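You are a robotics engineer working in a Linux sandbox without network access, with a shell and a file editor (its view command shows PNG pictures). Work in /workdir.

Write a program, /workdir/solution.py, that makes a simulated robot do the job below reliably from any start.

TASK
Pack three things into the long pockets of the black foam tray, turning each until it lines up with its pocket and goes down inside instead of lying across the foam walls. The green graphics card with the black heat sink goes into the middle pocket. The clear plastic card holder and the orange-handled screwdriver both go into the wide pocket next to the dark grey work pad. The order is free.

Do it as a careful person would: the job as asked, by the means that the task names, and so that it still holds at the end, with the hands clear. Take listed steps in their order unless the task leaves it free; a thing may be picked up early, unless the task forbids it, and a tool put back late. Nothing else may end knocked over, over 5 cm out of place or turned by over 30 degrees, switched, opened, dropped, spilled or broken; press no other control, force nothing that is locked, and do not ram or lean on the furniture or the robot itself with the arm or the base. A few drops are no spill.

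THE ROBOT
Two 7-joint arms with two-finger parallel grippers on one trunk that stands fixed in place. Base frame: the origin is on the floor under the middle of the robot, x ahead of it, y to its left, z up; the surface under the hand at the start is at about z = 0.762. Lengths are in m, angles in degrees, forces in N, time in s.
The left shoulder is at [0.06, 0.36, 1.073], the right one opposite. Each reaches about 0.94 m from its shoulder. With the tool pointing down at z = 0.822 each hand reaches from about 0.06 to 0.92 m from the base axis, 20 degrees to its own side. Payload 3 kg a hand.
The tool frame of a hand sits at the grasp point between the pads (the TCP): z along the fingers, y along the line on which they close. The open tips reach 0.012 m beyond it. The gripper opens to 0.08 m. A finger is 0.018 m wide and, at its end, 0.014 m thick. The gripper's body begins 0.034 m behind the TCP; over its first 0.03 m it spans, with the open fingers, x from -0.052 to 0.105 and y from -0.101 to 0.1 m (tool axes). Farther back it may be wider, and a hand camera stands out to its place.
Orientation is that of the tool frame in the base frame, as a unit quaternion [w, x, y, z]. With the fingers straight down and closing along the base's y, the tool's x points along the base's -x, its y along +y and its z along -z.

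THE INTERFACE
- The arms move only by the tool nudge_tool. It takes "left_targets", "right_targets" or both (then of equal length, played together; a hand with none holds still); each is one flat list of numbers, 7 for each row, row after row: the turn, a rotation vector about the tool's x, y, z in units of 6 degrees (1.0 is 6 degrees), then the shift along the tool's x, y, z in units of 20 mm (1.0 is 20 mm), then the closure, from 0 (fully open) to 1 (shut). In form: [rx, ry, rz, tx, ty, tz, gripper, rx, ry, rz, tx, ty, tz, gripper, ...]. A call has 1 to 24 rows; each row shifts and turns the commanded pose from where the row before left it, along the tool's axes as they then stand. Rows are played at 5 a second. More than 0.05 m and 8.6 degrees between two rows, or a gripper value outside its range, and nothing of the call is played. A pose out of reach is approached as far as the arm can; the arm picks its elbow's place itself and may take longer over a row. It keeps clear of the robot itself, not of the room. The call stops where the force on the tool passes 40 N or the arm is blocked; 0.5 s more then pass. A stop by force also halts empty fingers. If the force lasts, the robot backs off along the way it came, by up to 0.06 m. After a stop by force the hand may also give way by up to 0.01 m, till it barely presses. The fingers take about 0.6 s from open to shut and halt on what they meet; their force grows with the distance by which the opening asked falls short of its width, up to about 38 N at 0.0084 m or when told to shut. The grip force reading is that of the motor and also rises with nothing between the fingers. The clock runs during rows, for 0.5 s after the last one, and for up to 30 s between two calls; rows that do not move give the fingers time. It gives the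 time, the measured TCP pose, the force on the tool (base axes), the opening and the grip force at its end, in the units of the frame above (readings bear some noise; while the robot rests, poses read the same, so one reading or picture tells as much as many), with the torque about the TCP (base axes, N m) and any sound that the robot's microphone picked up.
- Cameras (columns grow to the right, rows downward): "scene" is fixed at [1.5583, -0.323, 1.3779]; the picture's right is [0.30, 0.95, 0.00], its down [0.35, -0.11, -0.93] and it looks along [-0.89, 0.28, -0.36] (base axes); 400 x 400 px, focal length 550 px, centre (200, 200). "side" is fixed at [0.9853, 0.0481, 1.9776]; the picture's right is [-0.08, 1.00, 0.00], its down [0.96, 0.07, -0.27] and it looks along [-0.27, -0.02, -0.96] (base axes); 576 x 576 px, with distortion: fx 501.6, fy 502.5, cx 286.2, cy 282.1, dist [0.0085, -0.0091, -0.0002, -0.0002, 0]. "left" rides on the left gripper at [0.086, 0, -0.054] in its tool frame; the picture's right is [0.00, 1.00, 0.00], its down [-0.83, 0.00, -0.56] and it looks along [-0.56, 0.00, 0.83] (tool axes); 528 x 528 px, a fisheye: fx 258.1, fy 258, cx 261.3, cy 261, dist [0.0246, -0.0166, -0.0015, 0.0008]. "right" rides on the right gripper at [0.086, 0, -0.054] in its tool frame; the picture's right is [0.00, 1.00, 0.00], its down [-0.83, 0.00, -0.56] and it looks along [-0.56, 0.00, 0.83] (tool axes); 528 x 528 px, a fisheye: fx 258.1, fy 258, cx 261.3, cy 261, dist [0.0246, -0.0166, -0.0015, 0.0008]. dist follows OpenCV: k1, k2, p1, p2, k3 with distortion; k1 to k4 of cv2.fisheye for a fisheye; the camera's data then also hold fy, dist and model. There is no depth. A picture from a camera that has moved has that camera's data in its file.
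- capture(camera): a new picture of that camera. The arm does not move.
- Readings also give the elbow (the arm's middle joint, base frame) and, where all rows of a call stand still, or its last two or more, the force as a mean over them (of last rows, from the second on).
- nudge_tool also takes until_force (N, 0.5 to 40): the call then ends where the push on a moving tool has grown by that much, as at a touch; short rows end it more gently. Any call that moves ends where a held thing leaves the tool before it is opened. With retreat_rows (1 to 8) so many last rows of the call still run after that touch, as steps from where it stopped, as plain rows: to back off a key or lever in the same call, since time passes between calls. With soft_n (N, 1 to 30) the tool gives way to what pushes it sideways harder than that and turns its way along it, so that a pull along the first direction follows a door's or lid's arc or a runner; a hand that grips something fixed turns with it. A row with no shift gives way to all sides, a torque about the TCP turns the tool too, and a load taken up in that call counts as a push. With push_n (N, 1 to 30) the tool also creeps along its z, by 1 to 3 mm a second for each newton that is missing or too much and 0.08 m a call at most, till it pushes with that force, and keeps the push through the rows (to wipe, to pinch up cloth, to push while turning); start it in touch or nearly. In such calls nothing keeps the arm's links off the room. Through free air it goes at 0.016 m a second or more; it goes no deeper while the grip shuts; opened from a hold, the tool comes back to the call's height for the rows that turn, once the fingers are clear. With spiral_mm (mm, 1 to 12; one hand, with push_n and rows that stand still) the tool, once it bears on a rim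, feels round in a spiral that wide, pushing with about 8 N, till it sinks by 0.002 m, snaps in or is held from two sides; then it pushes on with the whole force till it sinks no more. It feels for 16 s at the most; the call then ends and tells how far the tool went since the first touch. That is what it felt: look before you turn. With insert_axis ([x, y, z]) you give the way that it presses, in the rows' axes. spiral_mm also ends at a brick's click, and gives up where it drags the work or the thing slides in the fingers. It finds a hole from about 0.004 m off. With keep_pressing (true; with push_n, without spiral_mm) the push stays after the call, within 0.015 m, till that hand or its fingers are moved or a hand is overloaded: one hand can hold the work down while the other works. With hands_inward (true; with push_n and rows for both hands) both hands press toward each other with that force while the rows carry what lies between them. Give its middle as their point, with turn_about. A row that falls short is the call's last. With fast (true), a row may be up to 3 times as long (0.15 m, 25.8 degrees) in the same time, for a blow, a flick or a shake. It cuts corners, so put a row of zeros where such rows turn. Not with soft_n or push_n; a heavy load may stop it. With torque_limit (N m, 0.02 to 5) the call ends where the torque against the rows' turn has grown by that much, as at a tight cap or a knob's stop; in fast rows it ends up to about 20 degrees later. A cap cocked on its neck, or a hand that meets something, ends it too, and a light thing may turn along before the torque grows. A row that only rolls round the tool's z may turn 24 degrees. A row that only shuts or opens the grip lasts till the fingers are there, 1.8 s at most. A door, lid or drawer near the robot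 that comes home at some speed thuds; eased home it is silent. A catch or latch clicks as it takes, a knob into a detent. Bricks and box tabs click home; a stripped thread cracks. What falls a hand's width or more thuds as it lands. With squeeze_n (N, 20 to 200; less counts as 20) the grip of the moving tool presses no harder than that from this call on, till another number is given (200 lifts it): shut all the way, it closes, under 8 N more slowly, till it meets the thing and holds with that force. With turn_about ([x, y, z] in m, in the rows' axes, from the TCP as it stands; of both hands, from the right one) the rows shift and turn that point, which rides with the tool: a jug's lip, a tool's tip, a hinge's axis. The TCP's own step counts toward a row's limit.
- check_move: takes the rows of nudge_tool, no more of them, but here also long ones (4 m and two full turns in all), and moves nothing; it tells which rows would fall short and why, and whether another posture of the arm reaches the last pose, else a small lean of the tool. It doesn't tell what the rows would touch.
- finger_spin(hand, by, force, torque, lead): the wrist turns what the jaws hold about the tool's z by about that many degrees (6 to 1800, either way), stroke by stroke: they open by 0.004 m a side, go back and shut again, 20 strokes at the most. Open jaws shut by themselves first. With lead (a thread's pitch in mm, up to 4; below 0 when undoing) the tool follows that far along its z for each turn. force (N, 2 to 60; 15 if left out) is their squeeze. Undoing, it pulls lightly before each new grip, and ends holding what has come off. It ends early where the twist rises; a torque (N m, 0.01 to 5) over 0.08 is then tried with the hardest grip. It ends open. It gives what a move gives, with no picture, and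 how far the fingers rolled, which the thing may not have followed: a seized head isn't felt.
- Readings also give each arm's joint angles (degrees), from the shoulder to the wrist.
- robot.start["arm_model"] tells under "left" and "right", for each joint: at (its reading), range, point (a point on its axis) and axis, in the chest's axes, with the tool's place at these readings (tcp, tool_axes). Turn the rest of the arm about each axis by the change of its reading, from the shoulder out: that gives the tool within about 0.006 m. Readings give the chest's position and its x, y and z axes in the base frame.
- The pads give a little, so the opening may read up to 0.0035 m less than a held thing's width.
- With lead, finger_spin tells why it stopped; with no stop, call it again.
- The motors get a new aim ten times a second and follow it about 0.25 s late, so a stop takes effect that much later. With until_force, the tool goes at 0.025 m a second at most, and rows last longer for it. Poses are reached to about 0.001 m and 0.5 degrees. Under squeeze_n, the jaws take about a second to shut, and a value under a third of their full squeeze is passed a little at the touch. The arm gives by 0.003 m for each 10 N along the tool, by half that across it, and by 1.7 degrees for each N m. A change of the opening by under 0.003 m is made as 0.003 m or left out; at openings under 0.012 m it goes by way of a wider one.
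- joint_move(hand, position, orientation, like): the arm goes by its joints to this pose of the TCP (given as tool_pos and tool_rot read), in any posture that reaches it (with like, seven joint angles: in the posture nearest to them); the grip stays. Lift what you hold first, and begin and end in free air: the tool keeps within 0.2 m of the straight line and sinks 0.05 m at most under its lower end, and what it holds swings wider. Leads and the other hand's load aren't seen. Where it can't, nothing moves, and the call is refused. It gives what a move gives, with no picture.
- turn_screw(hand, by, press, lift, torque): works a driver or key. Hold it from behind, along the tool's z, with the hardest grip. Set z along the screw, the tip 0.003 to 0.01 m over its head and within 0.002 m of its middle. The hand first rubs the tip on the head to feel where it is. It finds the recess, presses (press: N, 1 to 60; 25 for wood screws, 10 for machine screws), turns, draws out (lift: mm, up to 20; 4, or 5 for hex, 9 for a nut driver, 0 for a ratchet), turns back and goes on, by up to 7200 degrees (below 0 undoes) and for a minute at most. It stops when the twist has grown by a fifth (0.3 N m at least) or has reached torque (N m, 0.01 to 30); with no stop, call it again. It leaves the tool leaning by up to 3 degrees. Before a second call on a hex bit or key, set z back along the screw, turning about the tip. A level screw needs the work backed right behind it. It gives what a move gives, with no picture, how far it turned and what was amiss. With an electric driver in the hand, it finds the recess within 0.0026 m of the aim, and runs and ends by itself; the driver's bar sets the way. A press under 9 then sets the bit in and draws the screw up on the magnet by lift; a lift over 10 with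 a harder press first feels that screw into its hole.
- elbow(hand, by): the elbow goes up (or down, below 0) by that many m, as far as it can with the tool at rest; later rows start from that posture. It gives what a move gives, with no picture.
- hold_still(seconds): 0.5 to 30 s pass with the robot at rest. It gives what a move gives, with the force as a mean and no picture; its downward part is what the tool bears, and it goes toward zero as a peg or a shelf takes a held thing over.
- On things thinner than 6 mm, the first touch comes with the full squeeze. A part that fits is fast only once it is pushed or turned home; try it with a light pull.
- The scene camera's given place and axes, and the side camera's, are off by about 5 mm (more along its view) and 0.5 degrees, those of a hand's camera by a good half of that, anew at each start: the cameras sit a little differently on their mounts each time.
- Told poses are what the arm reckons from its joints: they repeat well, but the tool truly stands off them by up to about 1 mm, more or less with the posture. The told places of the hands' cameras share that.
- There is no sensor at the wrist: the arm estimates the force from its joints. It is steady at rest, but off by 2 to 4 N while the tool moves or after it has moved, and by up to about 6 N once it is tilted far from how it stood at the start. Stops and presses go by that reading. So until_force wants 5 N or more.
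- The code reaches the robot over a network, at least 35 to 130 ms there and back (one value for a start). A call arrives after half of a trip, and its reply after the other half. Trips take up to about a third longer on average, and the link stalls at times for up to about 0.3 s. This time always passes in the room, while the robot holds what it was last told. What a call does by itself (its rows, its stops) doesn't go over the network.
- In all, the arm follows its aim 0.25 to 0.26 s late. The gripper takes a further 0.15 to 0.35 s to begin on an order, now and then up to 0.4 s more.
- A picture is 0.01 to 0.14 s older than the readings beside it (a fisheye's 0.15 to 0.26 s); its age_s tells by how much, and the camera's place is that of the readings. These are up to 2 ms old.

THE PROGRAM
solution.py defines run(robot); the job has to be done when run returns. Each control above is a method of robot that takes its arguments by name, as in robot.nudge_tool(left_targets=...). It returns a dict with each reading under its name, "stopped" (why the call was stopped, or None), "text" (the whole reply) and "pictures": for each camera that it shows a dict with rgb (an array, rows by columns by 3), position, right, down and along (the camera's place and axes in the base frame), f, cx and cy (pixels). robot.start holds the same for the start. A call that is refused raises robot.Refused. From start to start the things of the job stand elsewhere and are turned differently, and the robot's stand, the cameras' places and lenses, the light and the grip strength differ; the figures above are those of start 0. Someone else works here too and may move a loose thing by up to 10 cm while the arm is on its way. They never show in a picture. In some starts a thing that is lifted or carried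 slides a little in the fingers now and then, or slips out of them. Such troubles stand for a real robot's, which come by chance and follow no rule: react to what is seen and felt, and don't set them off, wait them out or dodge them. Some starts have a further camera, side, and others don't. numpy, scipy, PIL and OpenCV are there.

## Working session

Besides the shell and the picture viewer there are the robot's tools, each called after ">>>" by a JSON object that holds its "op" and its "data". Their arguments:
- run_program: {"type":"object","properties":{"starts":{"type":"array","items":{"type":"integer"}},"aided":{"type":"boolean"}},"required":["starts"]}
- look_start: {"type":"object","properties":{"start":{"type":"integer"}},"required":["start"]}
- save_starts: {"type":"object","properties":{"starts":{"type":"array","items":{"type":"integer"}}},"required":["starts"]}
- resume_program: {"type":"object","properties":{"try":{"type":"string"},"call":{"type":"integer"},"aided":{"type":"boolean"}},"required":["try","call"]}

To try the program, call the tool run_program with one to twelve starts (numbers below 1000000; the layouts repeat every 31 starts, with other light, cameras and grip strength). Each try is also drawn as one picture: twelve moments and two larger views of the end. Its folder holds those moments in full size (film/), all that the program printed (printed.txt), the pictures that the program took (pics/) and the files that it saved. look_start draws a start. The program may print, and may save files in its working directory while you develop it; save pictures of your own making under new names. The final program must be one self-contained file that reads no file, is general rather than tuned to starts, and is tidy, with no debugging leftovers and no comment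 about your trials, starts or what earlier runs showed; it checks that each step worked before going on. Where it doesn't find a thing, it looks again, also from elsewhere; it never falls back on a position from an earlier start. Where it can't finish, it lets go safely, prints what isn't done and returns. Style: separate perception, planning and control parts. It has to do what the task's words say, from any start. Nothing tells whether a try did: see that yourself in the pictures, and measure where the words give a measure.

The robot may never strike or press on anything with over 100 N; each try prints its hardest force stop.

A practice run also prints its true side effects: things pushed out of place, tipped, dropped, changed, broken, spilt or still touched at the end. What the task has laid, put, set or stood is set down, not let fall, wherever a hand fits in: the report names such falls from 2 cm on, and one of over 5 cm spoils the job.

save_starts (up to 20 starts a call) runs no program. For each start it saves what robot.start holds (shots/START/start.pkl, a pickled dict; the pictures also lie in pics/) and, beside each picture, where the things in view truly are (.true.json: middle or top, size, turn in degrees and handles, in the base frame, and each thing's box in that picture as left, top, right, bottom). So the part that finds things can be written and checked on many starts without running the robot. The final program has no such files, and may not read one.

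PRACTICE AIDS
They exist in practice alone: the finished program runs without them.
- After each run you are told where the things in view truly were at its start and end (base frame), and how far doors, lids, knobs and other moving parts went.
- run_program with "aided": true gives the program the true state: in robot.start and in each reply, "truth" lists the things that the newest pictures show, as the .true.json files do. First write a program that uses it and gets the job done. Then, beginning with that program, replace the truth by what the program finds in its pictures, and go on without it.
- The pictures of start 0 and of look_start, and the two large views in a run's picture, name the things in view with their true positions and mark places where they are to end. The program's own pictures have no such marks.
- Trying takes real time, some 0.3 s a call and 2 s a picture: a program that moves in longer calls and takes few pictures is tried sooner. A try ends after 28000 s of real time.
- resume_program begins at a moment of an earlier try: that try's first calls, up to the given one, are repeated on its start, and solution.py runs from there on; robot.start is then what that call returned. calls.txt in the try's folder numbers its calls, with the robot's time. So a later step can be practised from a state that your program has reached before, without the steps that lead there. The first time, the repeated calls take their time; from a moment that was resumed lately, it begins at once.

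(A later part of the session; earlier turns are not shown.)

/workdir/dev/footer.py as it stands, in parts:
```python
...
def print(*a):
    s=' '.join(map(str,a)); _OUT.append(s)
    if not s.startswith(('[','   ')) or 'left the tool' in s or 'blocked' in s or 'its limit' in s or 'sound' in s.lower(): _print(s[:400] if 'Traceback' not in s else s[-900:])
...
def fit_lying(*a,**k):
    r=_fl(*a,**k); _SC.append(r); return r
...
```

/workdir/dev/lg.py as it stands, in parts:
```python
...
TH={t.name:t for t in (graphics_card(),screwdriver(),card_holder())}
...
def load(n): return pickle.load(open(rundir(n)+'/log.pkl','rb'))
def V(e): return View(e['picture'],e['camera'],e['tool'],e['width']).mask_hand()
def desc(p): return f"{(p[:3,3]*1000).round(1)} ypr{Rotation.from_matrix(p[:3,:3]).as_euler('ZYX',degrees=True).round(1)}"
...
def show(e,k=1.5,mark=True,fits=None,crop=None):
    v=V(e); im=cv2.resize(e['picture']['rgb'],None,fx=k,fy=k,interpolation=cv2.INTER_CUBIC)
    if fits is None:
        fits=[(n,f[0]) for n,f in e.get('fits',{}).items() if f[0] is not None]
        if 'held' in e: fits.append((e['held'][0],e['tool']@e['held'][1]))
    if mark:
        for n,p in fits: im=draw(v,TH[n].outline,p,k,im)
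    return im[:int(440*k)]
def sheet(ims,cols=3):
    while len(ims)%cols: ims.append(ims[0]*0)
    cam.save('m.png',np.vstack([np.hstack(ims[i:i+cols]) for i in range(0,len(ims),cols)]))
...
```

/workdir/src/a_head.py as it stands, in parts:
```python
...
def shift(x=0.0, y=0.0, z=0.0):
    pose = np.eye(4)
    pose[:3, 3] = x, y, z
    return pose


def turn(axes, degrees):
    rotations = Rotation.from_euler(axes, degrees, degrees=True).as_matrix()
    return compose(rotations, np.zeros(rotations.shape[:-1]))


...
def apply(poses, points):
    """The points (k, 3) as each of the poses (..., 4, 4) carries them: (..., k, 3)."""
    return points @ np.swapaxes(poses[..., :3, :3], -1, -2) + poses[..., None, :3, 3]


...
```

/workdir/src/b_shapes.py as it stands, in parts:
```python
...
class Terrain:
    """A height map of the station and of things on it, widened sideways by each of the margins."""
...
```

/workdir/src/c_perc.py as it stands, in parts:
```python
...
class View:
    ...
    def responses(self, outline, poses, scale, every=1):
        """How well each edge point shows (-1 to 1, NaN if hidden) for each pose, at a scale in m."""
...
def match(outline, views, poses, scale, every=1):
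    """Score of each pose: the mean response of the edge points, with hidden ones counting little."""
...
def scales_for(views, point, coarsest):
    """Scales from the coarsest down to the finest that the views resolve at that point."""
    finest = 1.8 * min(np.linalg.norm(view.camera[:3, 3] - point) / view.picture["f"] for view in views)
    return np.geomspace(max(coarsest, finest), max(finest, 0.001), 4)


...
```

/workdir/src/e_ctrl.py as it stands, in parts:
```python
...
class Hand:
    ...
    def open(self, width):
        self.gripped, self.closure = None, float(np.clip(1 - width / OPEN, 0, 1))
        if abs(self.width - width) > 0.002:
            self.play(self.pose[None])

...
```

>>> {"op": "run_program", "data": {"starts": [1,4,7,9,12,16,20,25], "aided": true}}

```text
start 1: the program ran to its end; ended at 242 s after 99 calls; force stops 0; side effects: none; picture: runs/023_start1/film.png
truly, at the start (base frame, m): graphics card middle [0.654, 0.128, 0.77], turned -135.0 degrees; foam tray cable pocket top [0.816, -0.388, 0.777], turned -135.0 degrees; cross screwdriver middle [0.94, -0.128, 0.871], turned -47.0 degrees; foam tray screw pocket top [0.918, -0.286, 0.777], turned -135.0 degrees; clear card holder middle [0.748, 0.312, 0.784], turned 86.0 degrees; side panel middle [0.67, -0.429, 0.935], turned 45.0 degrees; wide drive power plug middle [0.713, -0.306, 0.78], turned 52.0 degrees; data plug middle [0.779, -0.294, 0.78], turned 50.0 degrees; drive power cable middle [0.765, -0.354, 0.779]; card slot cover middle [0.965, 0.019, 0.921], turned -132.0 degrees; narrow supply plug middle [0.817, -0.363, 0.78], turned -46.0 degrees; data plug middle [0.845, -0.401, 0.78], turned -10.0 degrees; data cable middle [0.852, -0.406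, 0.779]
truly, at the end (base frame, m): graphics card middle [0.683, -0.256, 0.788], turned 134.0 degrees; foam tray cable pocket top [0.816, -0.388, 0.777], turned -135.0 degrees; cross screwdriver middle [0.826, -0.201, 0.79], turned -53.0 degrees; foam tray screw pocket top [0.918, -0.286, 0.777], turned -135.0 degrees; clear card holder middle [0.882, -0.25, 0.809], turned -136.0 degrees; side panel middle [0.67, -0.429, 0.935], turned 45.0 degrees
truly, parts that move: fan rotor turns from 0 (shut) to 360 (open) degrees: -0 at the start, -0 to -0 on the way, -0 at the end; processor fan rotor turns from 0 (shut) to 360 (open) degrees: -0 at the start, -0 to -0 on the way, -0 at the end; power supply fan rotor turns from 0 (shut) to 360 (open) degrees: 0 at the start, 0 to 0 on the way, 0 at the end
DROP hover [181.6, -12.3, 897.0] ypr[92.2, -4.1, -7.4]
Trouble with the card holder: it has slipped.
All three things are packed.
time 241.6 calls 97 cpu 45

start 4: the program ran to its end; ended at 251 s after 106 calls; force stops 0; side effects: none; picture: runs/023_start4/film.png
truly, at the start (base frame, m): graphics card middle [0.618, 0.092, 0.77], turned -135.0 degrees; foam tray cable pocket top [0.781, -0.423, 0.777], turned -135.0 degrees; cross screwdriver middle [0.904, -0.164, 0.871], turned -47.0 degrees; foam tray screw pocket top [0.882, -0.322, 0.777], turned -135.0 degrees; clear card holder middle [0.79, 0.246, 0.784], turned -161.0 degrees; side panel middle [0.634, -0.464, 0.935], turned 45.0 degrees; wide drive power plug middle [0.678, -0.342, 0.78], turned 52.0 degrees; card slot cover middle [0.93, -0.017, 0.921], turned -132.0 degrees; drive power cable middle [0.73, -0.389, 0.779]; data plug middle [0.744, -0.33, 0.78],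 turned 50.0 degrees; narrow supply plug middle [0.782, -0.398, 0.78], turned -46.0 degrees
truly, at the end (base frame, m): graphics card middle [0.642, -0.295, 0.788], turned 134.0 degrees; foam tray cable pocket top [0.781, -0.423, 0.777], turned -135.0 degrees; cross screwdriver middle [0.783, -0.242, 0.796], turned -61.0 degrees; foam tray screw pocket top [0.882, -0.322, 0.777], turned -135.0 degrees; clear card holder middle [0.856, -0.299, 0.802], turned -135.0 degrees; side panel middle [0.634, -0.464, 0.935], turned 45.0 degrees
truly, parts that move: fan rotor turns from 0 (shut) to 360 (open) degrees: -0 at the start, -0 to -0 on the way, -0 at the end; processor fan rotor turns from 0 (shut) to 360 (open) degrees: -0 at the start, -0 to -0 on the way, -0 at the end; power supply fan rotor turns from 0 (shut) to 360 (open) degrees: 0 at the start, 0 to 0 on the way, 0 at the end
DROP hover [201.2, -6.8, 896.5] ypr[88.0, -9.4, 2.8]
Trouble with the card holder: it has slipped.
All three things are packed.
time 251.1 calls 104 cpu 46

start 7: the program ran to its end; ended at 265 s after 103 calls; force stops 0; side effects: none; picture: runs/023_start7/film.png
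truly, at the start (base frame, m): graphics card middle [0.583, 0.057, 0.77], turned -135.0 degrees; foam tray cable pocket top [0.746, -0.459, 0.777], turned -135.0 degrees; cross screwdriver middle [0.869, -0.199, 0.871], turned -47.0 degrees; foam tray screw pocket top [0.847, -0.357, 0.777], turned -135.0 degrees; clear card holder middle [0.703, 0.222, 0.784], turned -45.0 degrees; side panel middle [0.599, -0.499, 0.935], turned 45.0 degrees; card slot cover middle [0.894, -0.052, 0.921], turned -132.0 degrees; wide drive power plug middle [0.643, -0.377, 0.78], turned 52.0 degrees; drive power cable middle [0.694, -0.425, 0.779]; data plug middle [0.708, -0.365, 0.78], turned 50.0 degrees; power supply fan rotor middle [1.055, 0.114, 0.963], turned to 0.0 degrees (shut 0.0, open 360.0); narrow supply plug middle [0.746, -0.433, 0.78], turned -46.0 degrees; processor fan rotor middle [1.03, -0.055, 0.924], turned to -0.0 degrees (shut 0.0, open 360.0)
truly, at the end (base frame, m): graphics card middle [0.611, -0.33, 0.788], turned 133.0 degrees; foam tray cable pocket top [0.746, -0.459, 0.777], turned -135.0 degrees; cross screwdriver middle [0.749, -0.254, 0.788], turned 130.0 degrees; foam tray screw pocket top [0.847, -0.357, 0.777], turned -135.0 degrees; clear card holder middle [0.698, -0.223, 0.813], turned -140.0 degrees; side panel middle [0.599, -0.499, 0.935], turned 45.0 degrees
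truly, parts that move: power supply fan rotor turns from 0 (shut) to 360 (open) degrees: 0 at the start, 0 to 0 on the way, 0 at the end; processor fan rotor turns from 0 (shut) to 360 (open) degrees: -0 at the start, -0 to -0 on the way, -0 at the end; fan rotor turns from 0 (shut) to 360 (open) degrees: -0 at the start, -0 to -0 on the way, -0 at the end
DROP hover [48.0, -10.4, 895.9] ypr[83.1, 0.6, -3.4]
Trouble with the card holder: it has slipped.
All three things are packed.
time 264.8 calls 101 cpu 52

start 9: the program ran to its end; ended at 265 s after 110 calls; force stops 0; side effects: none; picture: runs/023_start9/film.png
truly, at the start (base frame, m): graphics card middle [0.654, 0.128, 0.77], turned -135.0 degrees; foam tray cable pocket top [0.816, -0.388, 0.777], turned -135.0 degrees; cross screwdriver middle [0.94, -0.128, 0.871], turned -47.0 degrees; foam tray screw pocket top [0.918, -0.286, 0.777], turned -135.0 degrees; clear card holder middle [0.791, 0.181, 0.784], turned -52.0 degrees; side panel middle [0.67, -0.429, 0.935], turned 45.0 degrees; wide drive power plug middle [0.713, -0.306, 0.78], turned 52.0 degrees; drive power cable middle [0.765, -0.354, 0.779]; card slot cover middle [0.965, 0.019, 0.921], turned -132.0 degrees; data plug middle [0.779, -0.294, 0.78], turned 50.0 degrees; fan screw middle [0.739, -0.105, 0.78], turned -75.0 degrees; narrow supply plug middle [0.817, -0.363, 0.78], turned -46.0 degrees; fan screw middle [0.796, -0.164, 0.78], turned 40.0 degrees; case screw middle [0.814, -0.205, 0.78], turned -96.0 degrees; fan screw middle [0.79, -0.137, 0.78], turned 128.0 degrees; fan screw middle [0.814, -0.177, 0.78], turned -156.0 degrees
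truly, at the end (base frame, m): graphics card middle [0.688, -0.265, 0.788], turned 93.0 degrees; foam tray cable pocket top [0.816, -0.388, 0.777], turned -135.0 degrees; cross screwdriver middle [0.847, -0.174, 0.791], turned -39.0 degrees; foam tray screw pocket top [0.918, -0.286, 0.777], turned -135.0 degrees; clear card holder middle [0.844, -0.211, 0.804], turned 47.0 degrees; side panel middle [0.67, -0.429, 0.935], turned 45.0 degrees
truly, parts that move: processor fan rotor turns from 0 (shut) to 360 (open) degrees: -0 at the start, -0 to -0 on the way, -0 at the end
DROP cross [-2.2, 53.5, 961.9] ypr[46.3, -3.1, -3.6]
Trouble with the card holder: it has slipped.
All three things are packed.
time 264.7 calls 108 cpu 51

start 12: the program ran to its end; ended at 270 s after 112 calls; force stops 0; side effects: none; picture: runs/023_start12/film.png
truly, at the start (base frame, m): graphics card middle [0.618, 0.163, 0.77], turned -135.0 degrees; foam tray cable pocket top [0.781, -0.352, 0.777], turned -135.0 degrees; cross screwdriver middle [0.904, -0.093, 0.871], turned -47.0 degrees; foam tray screw pocket top [0.883, -0.251, 0.777], turned -135.0 degrees; clear card holder middle [0.814, 0.226, 0.784], turned 153.0 degrees; side panel middle [0.634, -0.393, 0.935], turned 45.0 degrees; wide drive power plug middle [0.678, -0.271, 0.78], turned 52.0 degrees; data plug middle [0.744, -0.259, 0.78], turned 50.0 degrees; drive power cable middle [0.73, -0.319, 0.779]; narrow supply plug middle [0.782, -0.327, 0.78], turned -46.0 degrees; fan plug middle [0.808, -0.135, 0.78], turned 42.0 degrees
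truly, at the end (base frame, m): graphics card middle [0.647, -0.228, 0.788], turned 135.0 degrees; foam tray cable pocket top [0.781, -0.352, 0.777], turned -135.0 degrees; cross screwdriver middle [0.81, -0.135, 0.79], turned -46.0 degrees; foam tray screw pocket top [0.883, -0.251, 0.777], turned -135.0 degrees; clear card holder middle [0.781, -0.161, 0.807], turned 45.0 degrees; side panel middle [0.634, -0.393, 0.935], turned 45.0 degrees
truly, parts that move: fan rotor turns from 0 (shut) to 360 (open) degrees: -0 at the start, -0 to -0 on the way, -0 at the end; processor fan rotor turns from 0 (shut) to 360 (open) degrees: -0 at the start, -0 to -0 on the way, -0 at the end; power supply fan rotor turns from 0 (shut) to 360 (open) degrees: 0 at the start, 0 to 0 on the way, 0 at the end
DROP high [-152.5, 111.2, 918.4] ypr[-170.0, 7.8, 0.1]
Trouble with the card holder: it has slipped.
All three things are packed.
time 269.8 calls 110 cpu 57

start 16: the program ran to its end; ended at 289 s after 117 calls; force stops 0; side effects: none; picture: runs/023_start16/film.png
truly, at the start (base frame, m): graphics card middle [0.654, 0.128, 0.77], turned -135.0 degrees; foam tray cable pocket top [0.816, -0.388, 0.777], turned -135.0 degrees; cross screwdriver middle [0.94, -0.128, 0.871], turned -47.0 degrees; foam tray screw pocket top [0.918, -0.286, 0.777], turned -135.0 degrees; clear card holder middle [0.855, 0.271, 0.784], turned 17.0 degrees; side panel middle [0.67, -0.429, 0.935], turned 45.0 degrees; wide drive power plug middle [0.713, -0.306, 0.78], turned 52.0 degrees; drive power cable middle [0.765, -0.354, 0.779]; data plug middle [0.779, -0.294, 0.78], turned 50.0 degrees; narrow supply plug middle [0.817, -0.363, 0.78], turned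 -46.0 degrees; data plug middle [0.845, -0.401, 0.78], turned -10.0 degrees; data cable middle [0.852, -0.406, 0.779]
truly, at the end (base frame, m): graphics card middle [0.678, -0.258, 0.788], turned 136.0 degrees; foam tray cable pocket top [0.816, -0.388, 0.777], turned -135.0 degrees; cross screwdriver middle [0.827, -0.207, 0.788], turned -48.0 degrees; foam tray screw pocket top [0.918, -0.286, 0.777], turned -135.0 degrees; clear card holder middle [0.882, -0.249, 0.808], turned -138.0 degrees; side panel middle [0.67, -0.429, 0.935], turned 45.0 degrees
truly, parts that move: fan rotor turns from 0 (shut) to 360 (open) degrees: -0 at the start, -0 to -0 on the way, -0 at the end; processor fan rotor turns from 0 (shut) to 360 (open) degrees: -0 at the start, -0 to -0 on the way, -0 at the end; power supply fan rotor turns from 0 (shut) to 360 (open) degrees: 0 at the start, 0 to 0 on the way, 0 at the end
Trouble with the card holder: it is no longer where it was.
DROP cross [-65.1, 53.9, 945.0] ypr[-165.0, -7.9, -0.9]
Trouble with the card holder: it has slipped.
All three things are packed.
time 288.6 calls 115 cpu 60

start 20: the program ran to its end; ended at 694 s after 244 calls; force stops 0; side effects: none; picture: runs/023_start20/film.png
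truly, at the start (base frame, m): graphics card middle [0.654, 0.128, 0.77], turned -135.0 degrees; foam tray cable pocket top [0.816, -0.388, 0.777], turned -135.0 degrees; cross screwdriver middle [0.94, -0.128, 0.871], turned -47.0 degrees; foam tray screw pocket top [0.918, -0.286, 0.777], turned -135.0 degrees; clear card holder middle [0.753, 0.226, 0.784], turned -55.0 degrees; side panel middle [0.67, -0.429, 0.935], turned 45.0 degrees; wide drive power plug middle [0.713, -0.306, 0.78], turned 52.0 degrees; data plug middle [0.779, -0.294, 0.78], turned 50.0 degrees; drive power cable middle [0.765, -0.354, 0.779]; narrow supply plug middle [0.817, -0.363, 0.78], turned -46.0 degrees; fan plug middle [0.843, -0.17, 0.78], turned 42.0 degrees; card slot cover middle [0.965, 0.019, 0.921], turned -132.0 degrees; data plug middle [0.845, -0.401, 0.78], turned -10.0 degrees
truly, at the end (base frame, m): graphics card middle [0.676, -0.262, 0.788], turned 135.0 degrees; foam tray cable pocket top [0.816, -0.388, 0.777], turned -135.0 degrees; cross screwdriver middle [0.829, -0.196, 0.79], turned -46.0 degrees; foam tray screw pocket top [0.918, -0.286, 0.777], turned -135.0 degrees; clear card holder middle [0.764, 0.066, 0.798], turned 130.0 degrees; side panel middle [0.67, -0.429, 0.935], turned 45.0 degrees
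truly, parts that move: fan rotor turns from 0 (shut) to 360 (open) degrees: -0 at the start, -0 to -0 on the way, -0 at the end; processor fan rotor turns from 0 (shut) to 360 (open) degrees: -0 at the start, -0 to -0 on the way, -0 at the end; power supply fan rotor turns from 0 (shut) to 360 (open) degrees: 0 at the start, 0 to 0 on the way, 0 at the end; drive cage flap turns from 0 (shut) to 95 (open) degrees: -0 at the start, -0 to -0 on the way, -0 at the end
DROP cross [-103.7, 80.2, 948.2] ypr[143.5, -7.4, -1.6]
Trouble with the card holder: it has slipped.
The card holder is not to be found.
Trouble with the card holder: it is no longer where it was.
Trouble with the card holder: it is no longer where it was.
Trouble with the card holder: it is no longer where it was.
The card holder is not to be found.
The card holder is not to be found.
Not packed: card holder.
time 693.6 calls 242 cpu 210

start 25: the program ran to its end; ended at 338 s after 151 calls; force stops 0; side effects: none; picture: runs/023_start25/film.png
truly, at the start (base frame, m): graphics card middle [0.689, 0.092, 0.77], turned -135.0 degrees; foam tray cable pocket top [0.852, -0.423, 0.777], turned -135.0 degrees; cross screwdriver middle [0.975, -0.164, 0.871], turned -47.0 degrees; foam tray screw pocket top [0.953, -0.322, 0.777], turned -135.0 degrees; clear card holder middle [0.766, 0.239, 0.784], turned -131.0 degrees; side panel middle [0.705, -0.464, 0.935], turned 45.0 degrees; wide drive power plug middle [0.749, -0.341, 0.78], turned 52.0 degrees
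truly, at the end (base frame, m): graphics card middle [0.716, -0.296, 0.788], turned 135.0 degrees; foam tray cable pocket top [0.852, -0.423, 0.777], turned -135.0 degrees; cross screwdriver middle [0.882, -0.229, 0.79], turned -38.0 degrees; foam tray screw pocket top [0.953, -0.322, 0.777], turned -135.0 degrees; clear card holder middle [0.911, -0.289, 0.806], turned -136.0 degrees; side panel middle [0.705, -0.464, 0.935], turned 45.0 degrees
truly, parts that move: fan rotor turns from 0 (shut) to 360 (open) degrees: -0 at the start, -0 to -0 on the way, -0 at the end; processor fan rotor turns from 0 (shut) to 360 (open) degrees: -0 at the start, -0 to -0 on the way, -0 at the end; power supply fan rotor turns from 0 (shut) to 360 (open) degrees: 0 at the start, 0 to 0 on the way, 0 at the end
   stop c60: in row 8 (left hand): the held thing left the tool; the commanded pose i F [1.3, -0.9, -0.3] w 0.0 z 0.86
Trouble with the card holder: it has slipped.
   stop c77: in row 8 (right hand): the held thing left the tool; the commanded pose  F [-2.7, 0.3, 0.0] w 0.0 z 0.8297
Trouble with the card holder: it has slipped.
DROP high [-196.2, 23.6, 918.2] ypr[93.3, 0.2, -0.2]
Trouble with the card holder: it has slipped.
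   stop c104: in row 14 (right hand): the held thing left the tool; the commanded pose F [-2.0, -0.5, -0.5] w 0.0 z 0.8557
Trouble with the card holder: it has slipped.
   stop c119: in row 6 (right hand): the held thing left the tool; the commanded pose  F [-1.5, -0.6, 0.5] w 0.0 z 0.951
Trouble with the card holder: it has slipped.
All three things are packed.
time 338.1 calls 149 cpu 60
```

```bash
cd /workdir/dev; grep -n "DROP" ../runs/023_start20/trace.txt; awk '/DROP/{f=1} f' ../runs/023_start20/trace.txt | grep -v elbow | cut -c1-150 | head -50; cat lg.py | head -50
```

```text
64:DROP cross [-103.7, 80.2, 948.2] ypr[143.5, -7.4, -1.6]
DROP cross [-103.7, 80.2, 948.2] ypr[143.5, -7.4, -1.6]
Trouble with the card holder: it has slipped.
[198s c79] shut: w 0.0 (0.0)
[203s c83] look: #14 right tool [0.5, 57.4, 1004.2] ypr[90.3, -0.1, 0.2] q [30.0, 49.0, -13.0, 56.0, 10.0, 77.0, -26.0] (0.0)
[203s c83] sight: card holder False [1.4, 79.0, 859.0] ypr[36.8, -3.0, -2.3] [0.38, 0.37, 0.25, 0.23, 0.25, 0.27, 0.38, 0.28, 0.32, 0.43, 0.4, 0.43, 0
[203s c83] sight: card holder False [1.4, 79.0, 859.0] ypr[36.8, -3.0, -2.3] [0.49, 0.49, 0.24, 0.25, 0.37, 0.25, 0.38, 0.27, 0.32, 0.4, 0.43, 0.43, 0
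[216s c86] look: #15 right tool [-55.0, 46.7, 993.9] ypr[30.0, -15.2, -0.0] q [46.0, 34.0, -22.0, 87.0, 2.0, 50.0, 42.0] (0.0)
[216s c86] sight: card holder False [1.4, 79.0, 859.0] ypr[36.8, -3.0, -2.3] [0.28, 0.36, 0.32, 0.36, 0.24, 0.23, 0.27, 0.23, 0.41, 0.29, 0.22, 0.24, 
[216s c86] sight: card holder False [1.4, 79.0, 859.0] ypr[36.8, -3.0, -2.3] [0.27, 0.18, 0.23, 0.17, 0.22, 0.25, 0.25, 0.22, 0.22, 0.11, 0.12, 0.13, 
[227s c88] look: #16 right tool [132.4, -92.4, 1124.3] ypr[75.1, 0.1, -0.1] q [19.0, 30.0, -15.0, 70.0, 7.0, 81.0, -26.0] (0.0)
[227s c88] sight: card holder False [1.4, 79.0, 859.0] ypr[36.8, -3.0, -2.3] [0.42, 0.34, 0.42, 0.38, 0.38, 0.42, 0.36, 0.39, 0.37, 0.4, 0.38, 0.33, 0
[240s c92] look: #17 left tool [-66.7, 236.1, 1068.9] ypr[29.7, -15.4, -0.1] q [15.0, 48.0, 4.0, 50.0, -4.0, 66.0, 4.0] (0.0)
[240s c92] sight: card holder False [1.4, 79.0, 859.0] ypr[36.8, -3.0, -2.3] [0.45, 0.43, 0.37, 0.42, 0.37, 0.37, 0.36, 0.25, 0.37, 0.31, 0.23, 0.29, 
[254s c97] look: #18 right tool [151.2, -24.7, 975.2] ypr[59.9, 0.1, -0.4] q [12.0, 48.0, -2.0, 59.0, 2.0, 72.0, -5.0] (0.0)
[254s c97] sight: card holder False [1.4, 79.0, 859.0] ypr[36.8, -3.0, -2.3] [0.24, 0.34, 0.35, 0.28, 0.24, 0.26, 0.31, 0.47, 0.32, 0.22, 0.28, 0.25, 
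[267s c102] look: #19 left tool [-226.9, 48.3, 1012.0] ypr[-0.0, 0.1, 0.0] q [19.0, 13.0, 7.0, 111.0, -2.0, 56.0, -17.0] (0.0)
[267s c102] sight: card holder False [1.4, 79.0, 859.0] ypr[36.8, -3.0, -2.3] [0.36, 0.34, 0.33, 0.26, 0.32, 0.33, 0.3, 0.31, 0.31, 0.33, 0.33, 0.27, 
[272s c104] look: #20 left tool [-226.5, 350.0, 1014.2] ypr[-0.1, -0.4, 0.2] q [3.0, 42.0, 1.0, 64.0, -0.0, 73.0, -41.0] (0.0)
[272s c104] sight: card holder False [1.4, 79.0, 859.0] ypr[36.8, -3.0, -2.3] [0.32, 0.34, 0.23, 0.31, 0.31, 0.29, 0.44, 0.44, 0.37, 0.38, 0.36, 0.34,
[288s c109] look: #21 right tool [191.8, -136.2, 976.6] ypr[-164.8, 0.0, 0.3] q [12.0, 34.0, -12.0, 84.0, 8.0, 63.0, -152.0] (0.0)
[288s c109] sight: card holder False [1.4, 79.0, 859.0] ypr[36.8, -3.0, -2.3] [0.39, 0.41, 0.41, 0.28, 0.29, 0.28, 0.27, 0.34, 0.36, 0.23, 0.29, 0.28,
[303s c114] look: #22 left tool [-299.6, 527.0, 1034.1] ypr[30.1, -15.3, 0.2] q [-8.0, 56.0, -6.0, 42.0, 12.0, 69.0, -28.0] (0.0)
[303s c114] sight: card holder False [1.4, 79.0, 859.0] ypr[36.8, -3.0, -2.3] [0.35, 0.28, 0.3, 0.28, 0.31, 0.3, 0.32, 0.34, 0.32, 0.33, 0.34, 0.34, 0
The card holder is not to be found.
[315s c118] look: #23 right tool [116.5, -82.4, 988.6] ypr[15.0, 0.1, 0.1] q [-3.0, 32.0, 16.0, 86.0, -9.0, 63.0, 45.0] (0.0)
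[315s c118] sight: graphics card True [81.9, -153.0, 777.0] ypr[-179.1, 0.0, 0.0] [0.57, 0.27, 0.22, 0.22, 0.27, 0.22, 0.58, 0.31, 0.57, 0.58] (0.6)
[315s c118] sight: screwdriver True [76.0, 1.7, 792.6] ypr[-1.6, 2.5, 0.0] [0.75, 0.23, 0.21, 0.75, 0.28, 0.3, 0.76, 0.76, 0.75, 0.76] (0.4)
[315s c118] sight: card holder False [1.4, 79.0, 859.0] ypr[36.8, -3.0, -2.3] [0.24, 0.27, 0.23, 0.3, 0.24, 0.2, 0.33, 0.41, 0.27, 0.2, 0.22, 0.31, 0.
[320s c121] look: #24 right tool [-49.1, 65.5, 1072.4] ypr[14.9, -0.4, -0.1] q [17.0, 46.0, 18.0, 52.0, -13.0, 84.0, 62.0] (0.0)
[320s c121] sight: card holder False [1.4, 79.0, 859.0] ypr[36.8, -3.0, -2.3] [0.33, 0.36, 0.24, 0.3, 0.4, 0.3, 0.3, 0.32, 0.3, 0.35, 0.32, 0.35, 0.45
[320s c121] sight: card holder False [1.4, 79.0, 859.0] ypr[36.8, -3.0, -2.3] [0.34, 0.36, 0.39, 0.4, 0.34, 0.18, 0.33, 0.33, 0.29, 0.36, 0.35, 0.32, 
[330s c123] look: #25 right tool [-56.3, -19.8, 1051.6] ypr[60.3, -15.0, 0.1] q [2.0, 18.0, 26.0, 104.0, -14.0, 46.0, 19.0] (0.0)
[330s c123] sight: card holder False [1.4, 79.0, 859.0] ypr[36.8, -3.0, -2.3] [0.4, 0.38, 0.38, 0.38, 0.38, 0.38, 0.24, 0.33, 0.37, 0.33, 0.35, 0.35, 
[330s c123] sight: card holder False [1.4, 79.0, 859.0] ypr[36.8, -3.0, -2.3] [0.39, 0.11, 0.21, 0.11, 0.16, 0.4, 0.26, 0.3, 0.33, 0.35, 0.35, 0.35, 0
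[342s c125] look: #26 right tool [54.7, -85.4, 1222.7] ypr[30.0, -0.2, -0.2] q [0.0, 23.0, 19.0, 66.0, -8.0, 92.0, 33.0] (0.0)
[342s c125] sight: card holder True [-10.9, 60.9, 857.5] ypr[4.0, 0.0, 0.0] [0.49, 0.38, 0.49, 0.47, 0.47, 0.49, 0.51, 0.46, 0.47, 0.42, 0.43, 0.44, 0
[342s c125] plan_transfer: right cost 4.5 grasp [-29.0, -8.0, 35.0] ypr[90.0, -8.0, 0.0] open 0.045 spot None (1.6)
[353s c129] look: #27 right tool [-40.3, 42.7, 951.7] ypr[94.0, -8.0, 0.2] q [8.0, 40.0, 22.0, 83.0, -13.0, 53.0, -18.0] (0.0)
[353s c129] sight: card holder False [-10.9, 60.9, 857.5] ypr[4.0, 0.0, 0.0] [0.29, 0.23, 0.29, 0.18, 0.21, 0.2, 0.39, 0.36, 0.4, 0.16, 0.23, 0.23, 0.
Trouble with the card holder: it is no longer where it was.
[360s c133] look: #28 right tool [9.3, 62.4, 1005.1] ypr[-165.0, 0.1, 0.1] q [12.0, 54.0, 23.0, 49.0, -19.0, 80.0, -121.0] (0.0)
[360s c133] sight: card holder False [-10.9, 60.9, 857.5] ypr[4.0, 0.0, 0.0] [0.3, 0.43, 0.3, 0.25, 0.23, 0.17, 0.37, 0.31, 0.36, 0.24, 0.27, 0.25, 0.
[360s c133] sight: card holder False [-10.9, 60.9, 857.5] ypr[4.0, 0.0, 0.0] [0.21, 0.21, 0.21, 0.3, 0.23, 0.21, 0.18, 0.22, 0.22, 0.26, 0.27, 0.18, 0
[370s c136] look: #29 right tool [-24.2, 33.2, 1098.7] ypr[-120.0, -0.1, 0.4] q [14.0, 40.0, 17.0, 58.0, -11.0, 84.0, -166.0] (0.0)
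[370s c136] sight: card holder False [-10.9, 60.9, 857.5] ypr[4.0, 0.0, 0.0] [0.45, 0.29, 0.29, 0.4, 0.46, 0.41, 0.45, 0.32, 0.39, 0.42, 0.41, 0.47, 0
[370s c136] sight: card holder False [-10.9, 60.9, 857.5] ypr[4.0, 0.0, 0.0] [0.41, 0.26, 0.29, 0.29, 0.27, 0.32, 0.24, 0.34, 0.29, 0.41, 0.2, 0.42, 0
[382s c138] look: #30 right tool [250.8, -205.0, 1180.3] ypr[120.2, -15.1, 0.0] q [-9.0, 29.0, -0.0, 64.0, 15.0, 86.0, -85.0] (0.0)
[382s c138] sight: card holder False [-10.9, 60.9, 857.5] ypr[4.0, 0.0, 0.0] [0.38, 0.3, 0.34, 0.36, 0.34, 0.31, 0.36, 0.43, 0.31, 0.42, 0.42, 0.36, 0
[392s c141] look: #31 left tool [-138.5, 286.8, 1133.1] ypr[0.4, -14.8, -0.1] q [7.0, 41.0, 4.0, 53.0, 6.0, 74.0, -35.0] (0.0)
[392s c141] sight: card holder False [-10.9, 60.9, 857.5] ypr[4.0, 0.0, 0.0] [0.4, 0.39, 0.39, 0.39, 0.38, 0.36, 0.41, 0.36, 0.28, 0.25, 0.36, 0.31, 0
from t1 import *
import cam,glob
np.set_printoptions(precision=2,suppress=True,linewidth=170)
TH={t.name:t for t in (graphics_card(),screwdriver(),card_holder())}
def rundir(n):
    n=str(n); r,_,st=n.partition('.')
    return glob.glob(f'/workdir/runs/{int(r):03d}_start{st or "*"}')[0]
def load(n): return pickle.load(open(rundir(n)+'/log.pkl','rb'))
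def V(e): return View(e['picture'],e['camera'],e['tool'],e['width']).mask_hand()
def desc(p): return f"{(p[:3,3]*1000).round(1)} ypr{Rotation.from_matrix(p[:3,:3]).as_euler('ZYX',degrees=True).round(1)}"
def err(a,b):
    d=inverse(b)@a; return np.r_[d[:3,3]*1000,np.degrees(Rotation.from_matrix(d[:3,:3]).as_rotvec())]
def show(e,k=1.5,mark=True,fits=None,crop=None):
    v=V(e); im=cv2.resize(e['picture']['rgb'],None,fx=k,fy=k,interpolation=cv2.INTER_CUBIC)
    if fits is None:
        fits=[(n,f[0]) for n,f in e.get('fits',{}).items() if f[0] is not None]
        if 'held' in e: fits.append((e['held'][0],e['tool']@e['held'][1]))
    if mark:
        for n,p in fits: im=draw(v,TH[n].outline,p,k,im)
    return im[:int(440*k)]
def sheet(ims,cols=3):
    while len(ims)%cols: ims.append(ims[0]*0)
    cam.save('m.png',np.vstack([np.hstack(ims[i:i+cols]) for i in range(0,len(ims),cols)]))
if __name__=='__main__':
    ims=[]
    for a in sys.argv[1:]:
        r,ids=a.split(':'); L=load(r)
        for i in ids.split(','):
            im=show(L[int(i.rstrip('n'))],1.25,not i.endswith('n')); cv2.putText(im,f'{r}:{i}',(5,20),0,.6,(255,255,0),1); ims.append(im)
    sheet(ims,min(3,len(ims)))
```

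View /workdir/runs/023_start20/film.png

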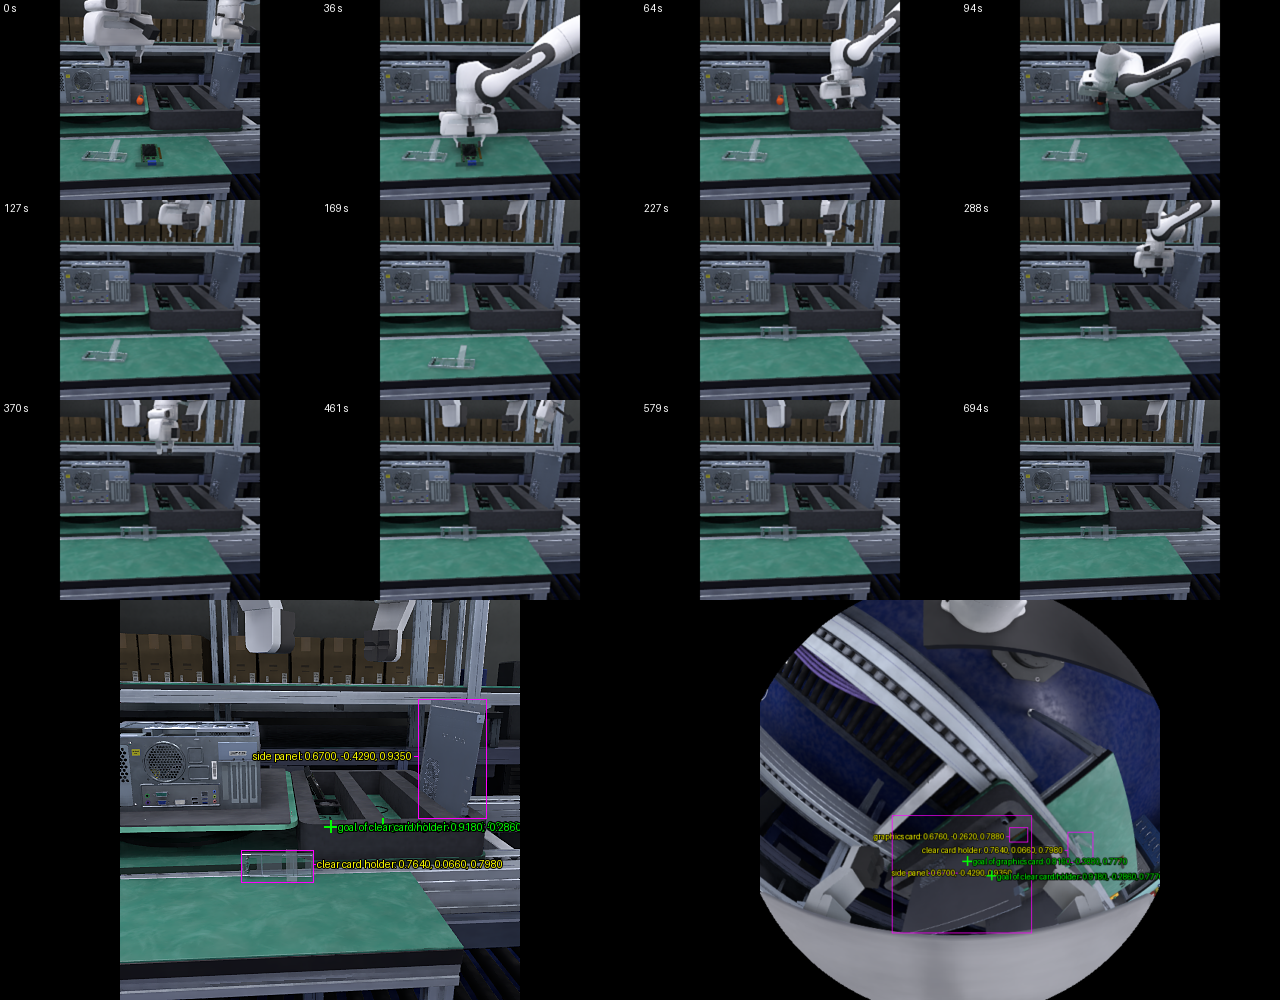

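```bash
cd /workdir/dev; python lg.py 23.20:14n,15n,17n,19n,24n,25n
```

```text
(no output)
```

View /workdir/dev/m.png

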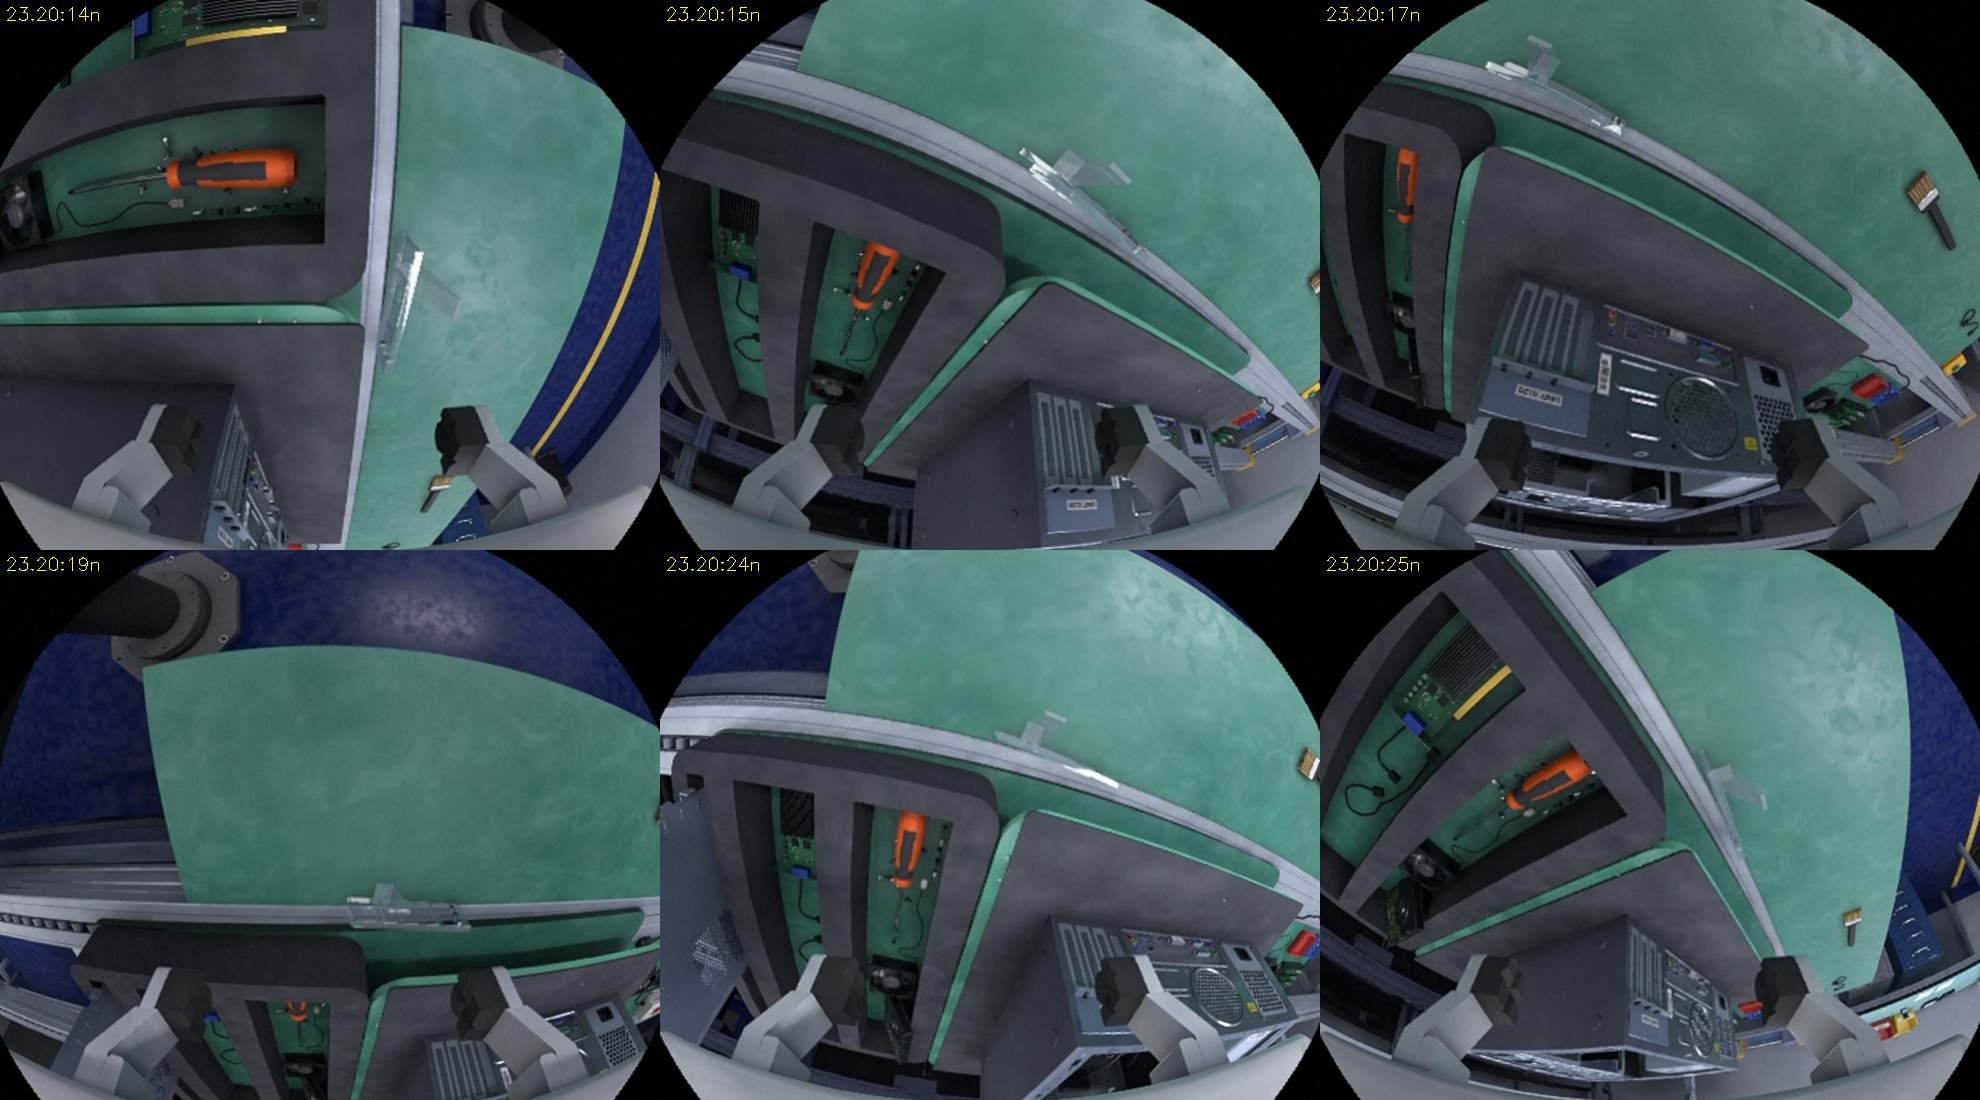

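```bash
cd /workdir/dev; cat > e20.py <<'E'
from lg import *
L=load('23.20'); th=TH['card holder']
e=L[14]; print([t for t in e['truth'] if 'holder' in str(t)])
fr=e['frame']; print(desc(fr))
p=apply(fr,np.array([[0.764,0.066,0.798]]))[0]; print(p)
T=Terrain()
vs=[V(e) for e in L[14:34]]
best=None
for yaw in range(0,360,10):
    g=turn('z',yaw)@th.rests[2]; c=apply(g,th.skin); mid=(c.min(0)+c.max(0))/2
    g=shift(*(p-mid))@g; g[2,3]=th.rests[2][2,3]+.762
    s=match(th.outline,[vs[i] for i in (0,1,3,5,10,11)],g[None],.005)[0]
    if best is None or s>best[0]: best=(s,g)
pose,sc=fit_lying(th,[vs[i] for i in (0,1,3,5,10,11)],T,best[1],5); print(desc(pose),sc)
pickle.dump(pose,open('p20.pkl','wb'))
for i,v in enumerate(vs):
    r=v.responses(th.outline,pose[None],scales_for([v],pose[:3,3],.004)[-1])
    print(14+i,round(np.isfinite(r).mean(),2),round(float(match(th.outline,[v],pose[None],scales_for([v],pose[:3,3],.004)[-1])[0]),2),round(float(fit_lying(th,[v],T,pose)[1]),2),L[14+i].get('fits',{}).get('card holder',[0,0,0])[2])
sheet([show(L[i],1.25,fits=[('card holder',pose)]) for i in (14,15,17,19,24,25)])
E
python e20.py
```

```text
[{'name': 'clear card holder', 'centre': [0.764, 0.066, 0.798], 'size': [0.074, 0.14, 0.044], 'yaw': 130.0, 'tilt': 95, 'foot_top_z': [0.759, 0.837]}]
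[-585.9 -442.2    0. ] ypr[44.8  0.   0. ]
[-0.09  0.14  0.8 ]
[-97.4 158.9 805.4] ypr[176.2   6.3 -94.3] 0.15624141427467791
14 1.0 -0.04 0.22 0.56
15 1.0 0.19 0.28 0.45
16 1.0 -0.03 0.14 0.43
17 0.98 0.13 0.25 0.47
18 1.0 0.03 0.1 0.47
19 1.0 0.06 0.1 0.38
20 0.99 0.04 0.14 0.44
21 1.0 0.04 0.11 0.41
22 0.09 0.02 0.08 0.36
23 0.41 0.02 0.13 0.44
24 1.0 0.35 0.36 0.45
25 1.0 0.28 0.36 0.44
26 1.0 -0.11 0.32 0.57
27 1.0 -0.1 0.29 0.43
28 1.0 0.01 0.05 0.42
29 1.0 -0.05 0.16 0.45
30 1.0 0.02 0.14 0.43
31 1.0 0.14 0.26 0.41
32 0.0 0.0 0.0 0.33
33 1.0 0.0 0.18 0.52
```

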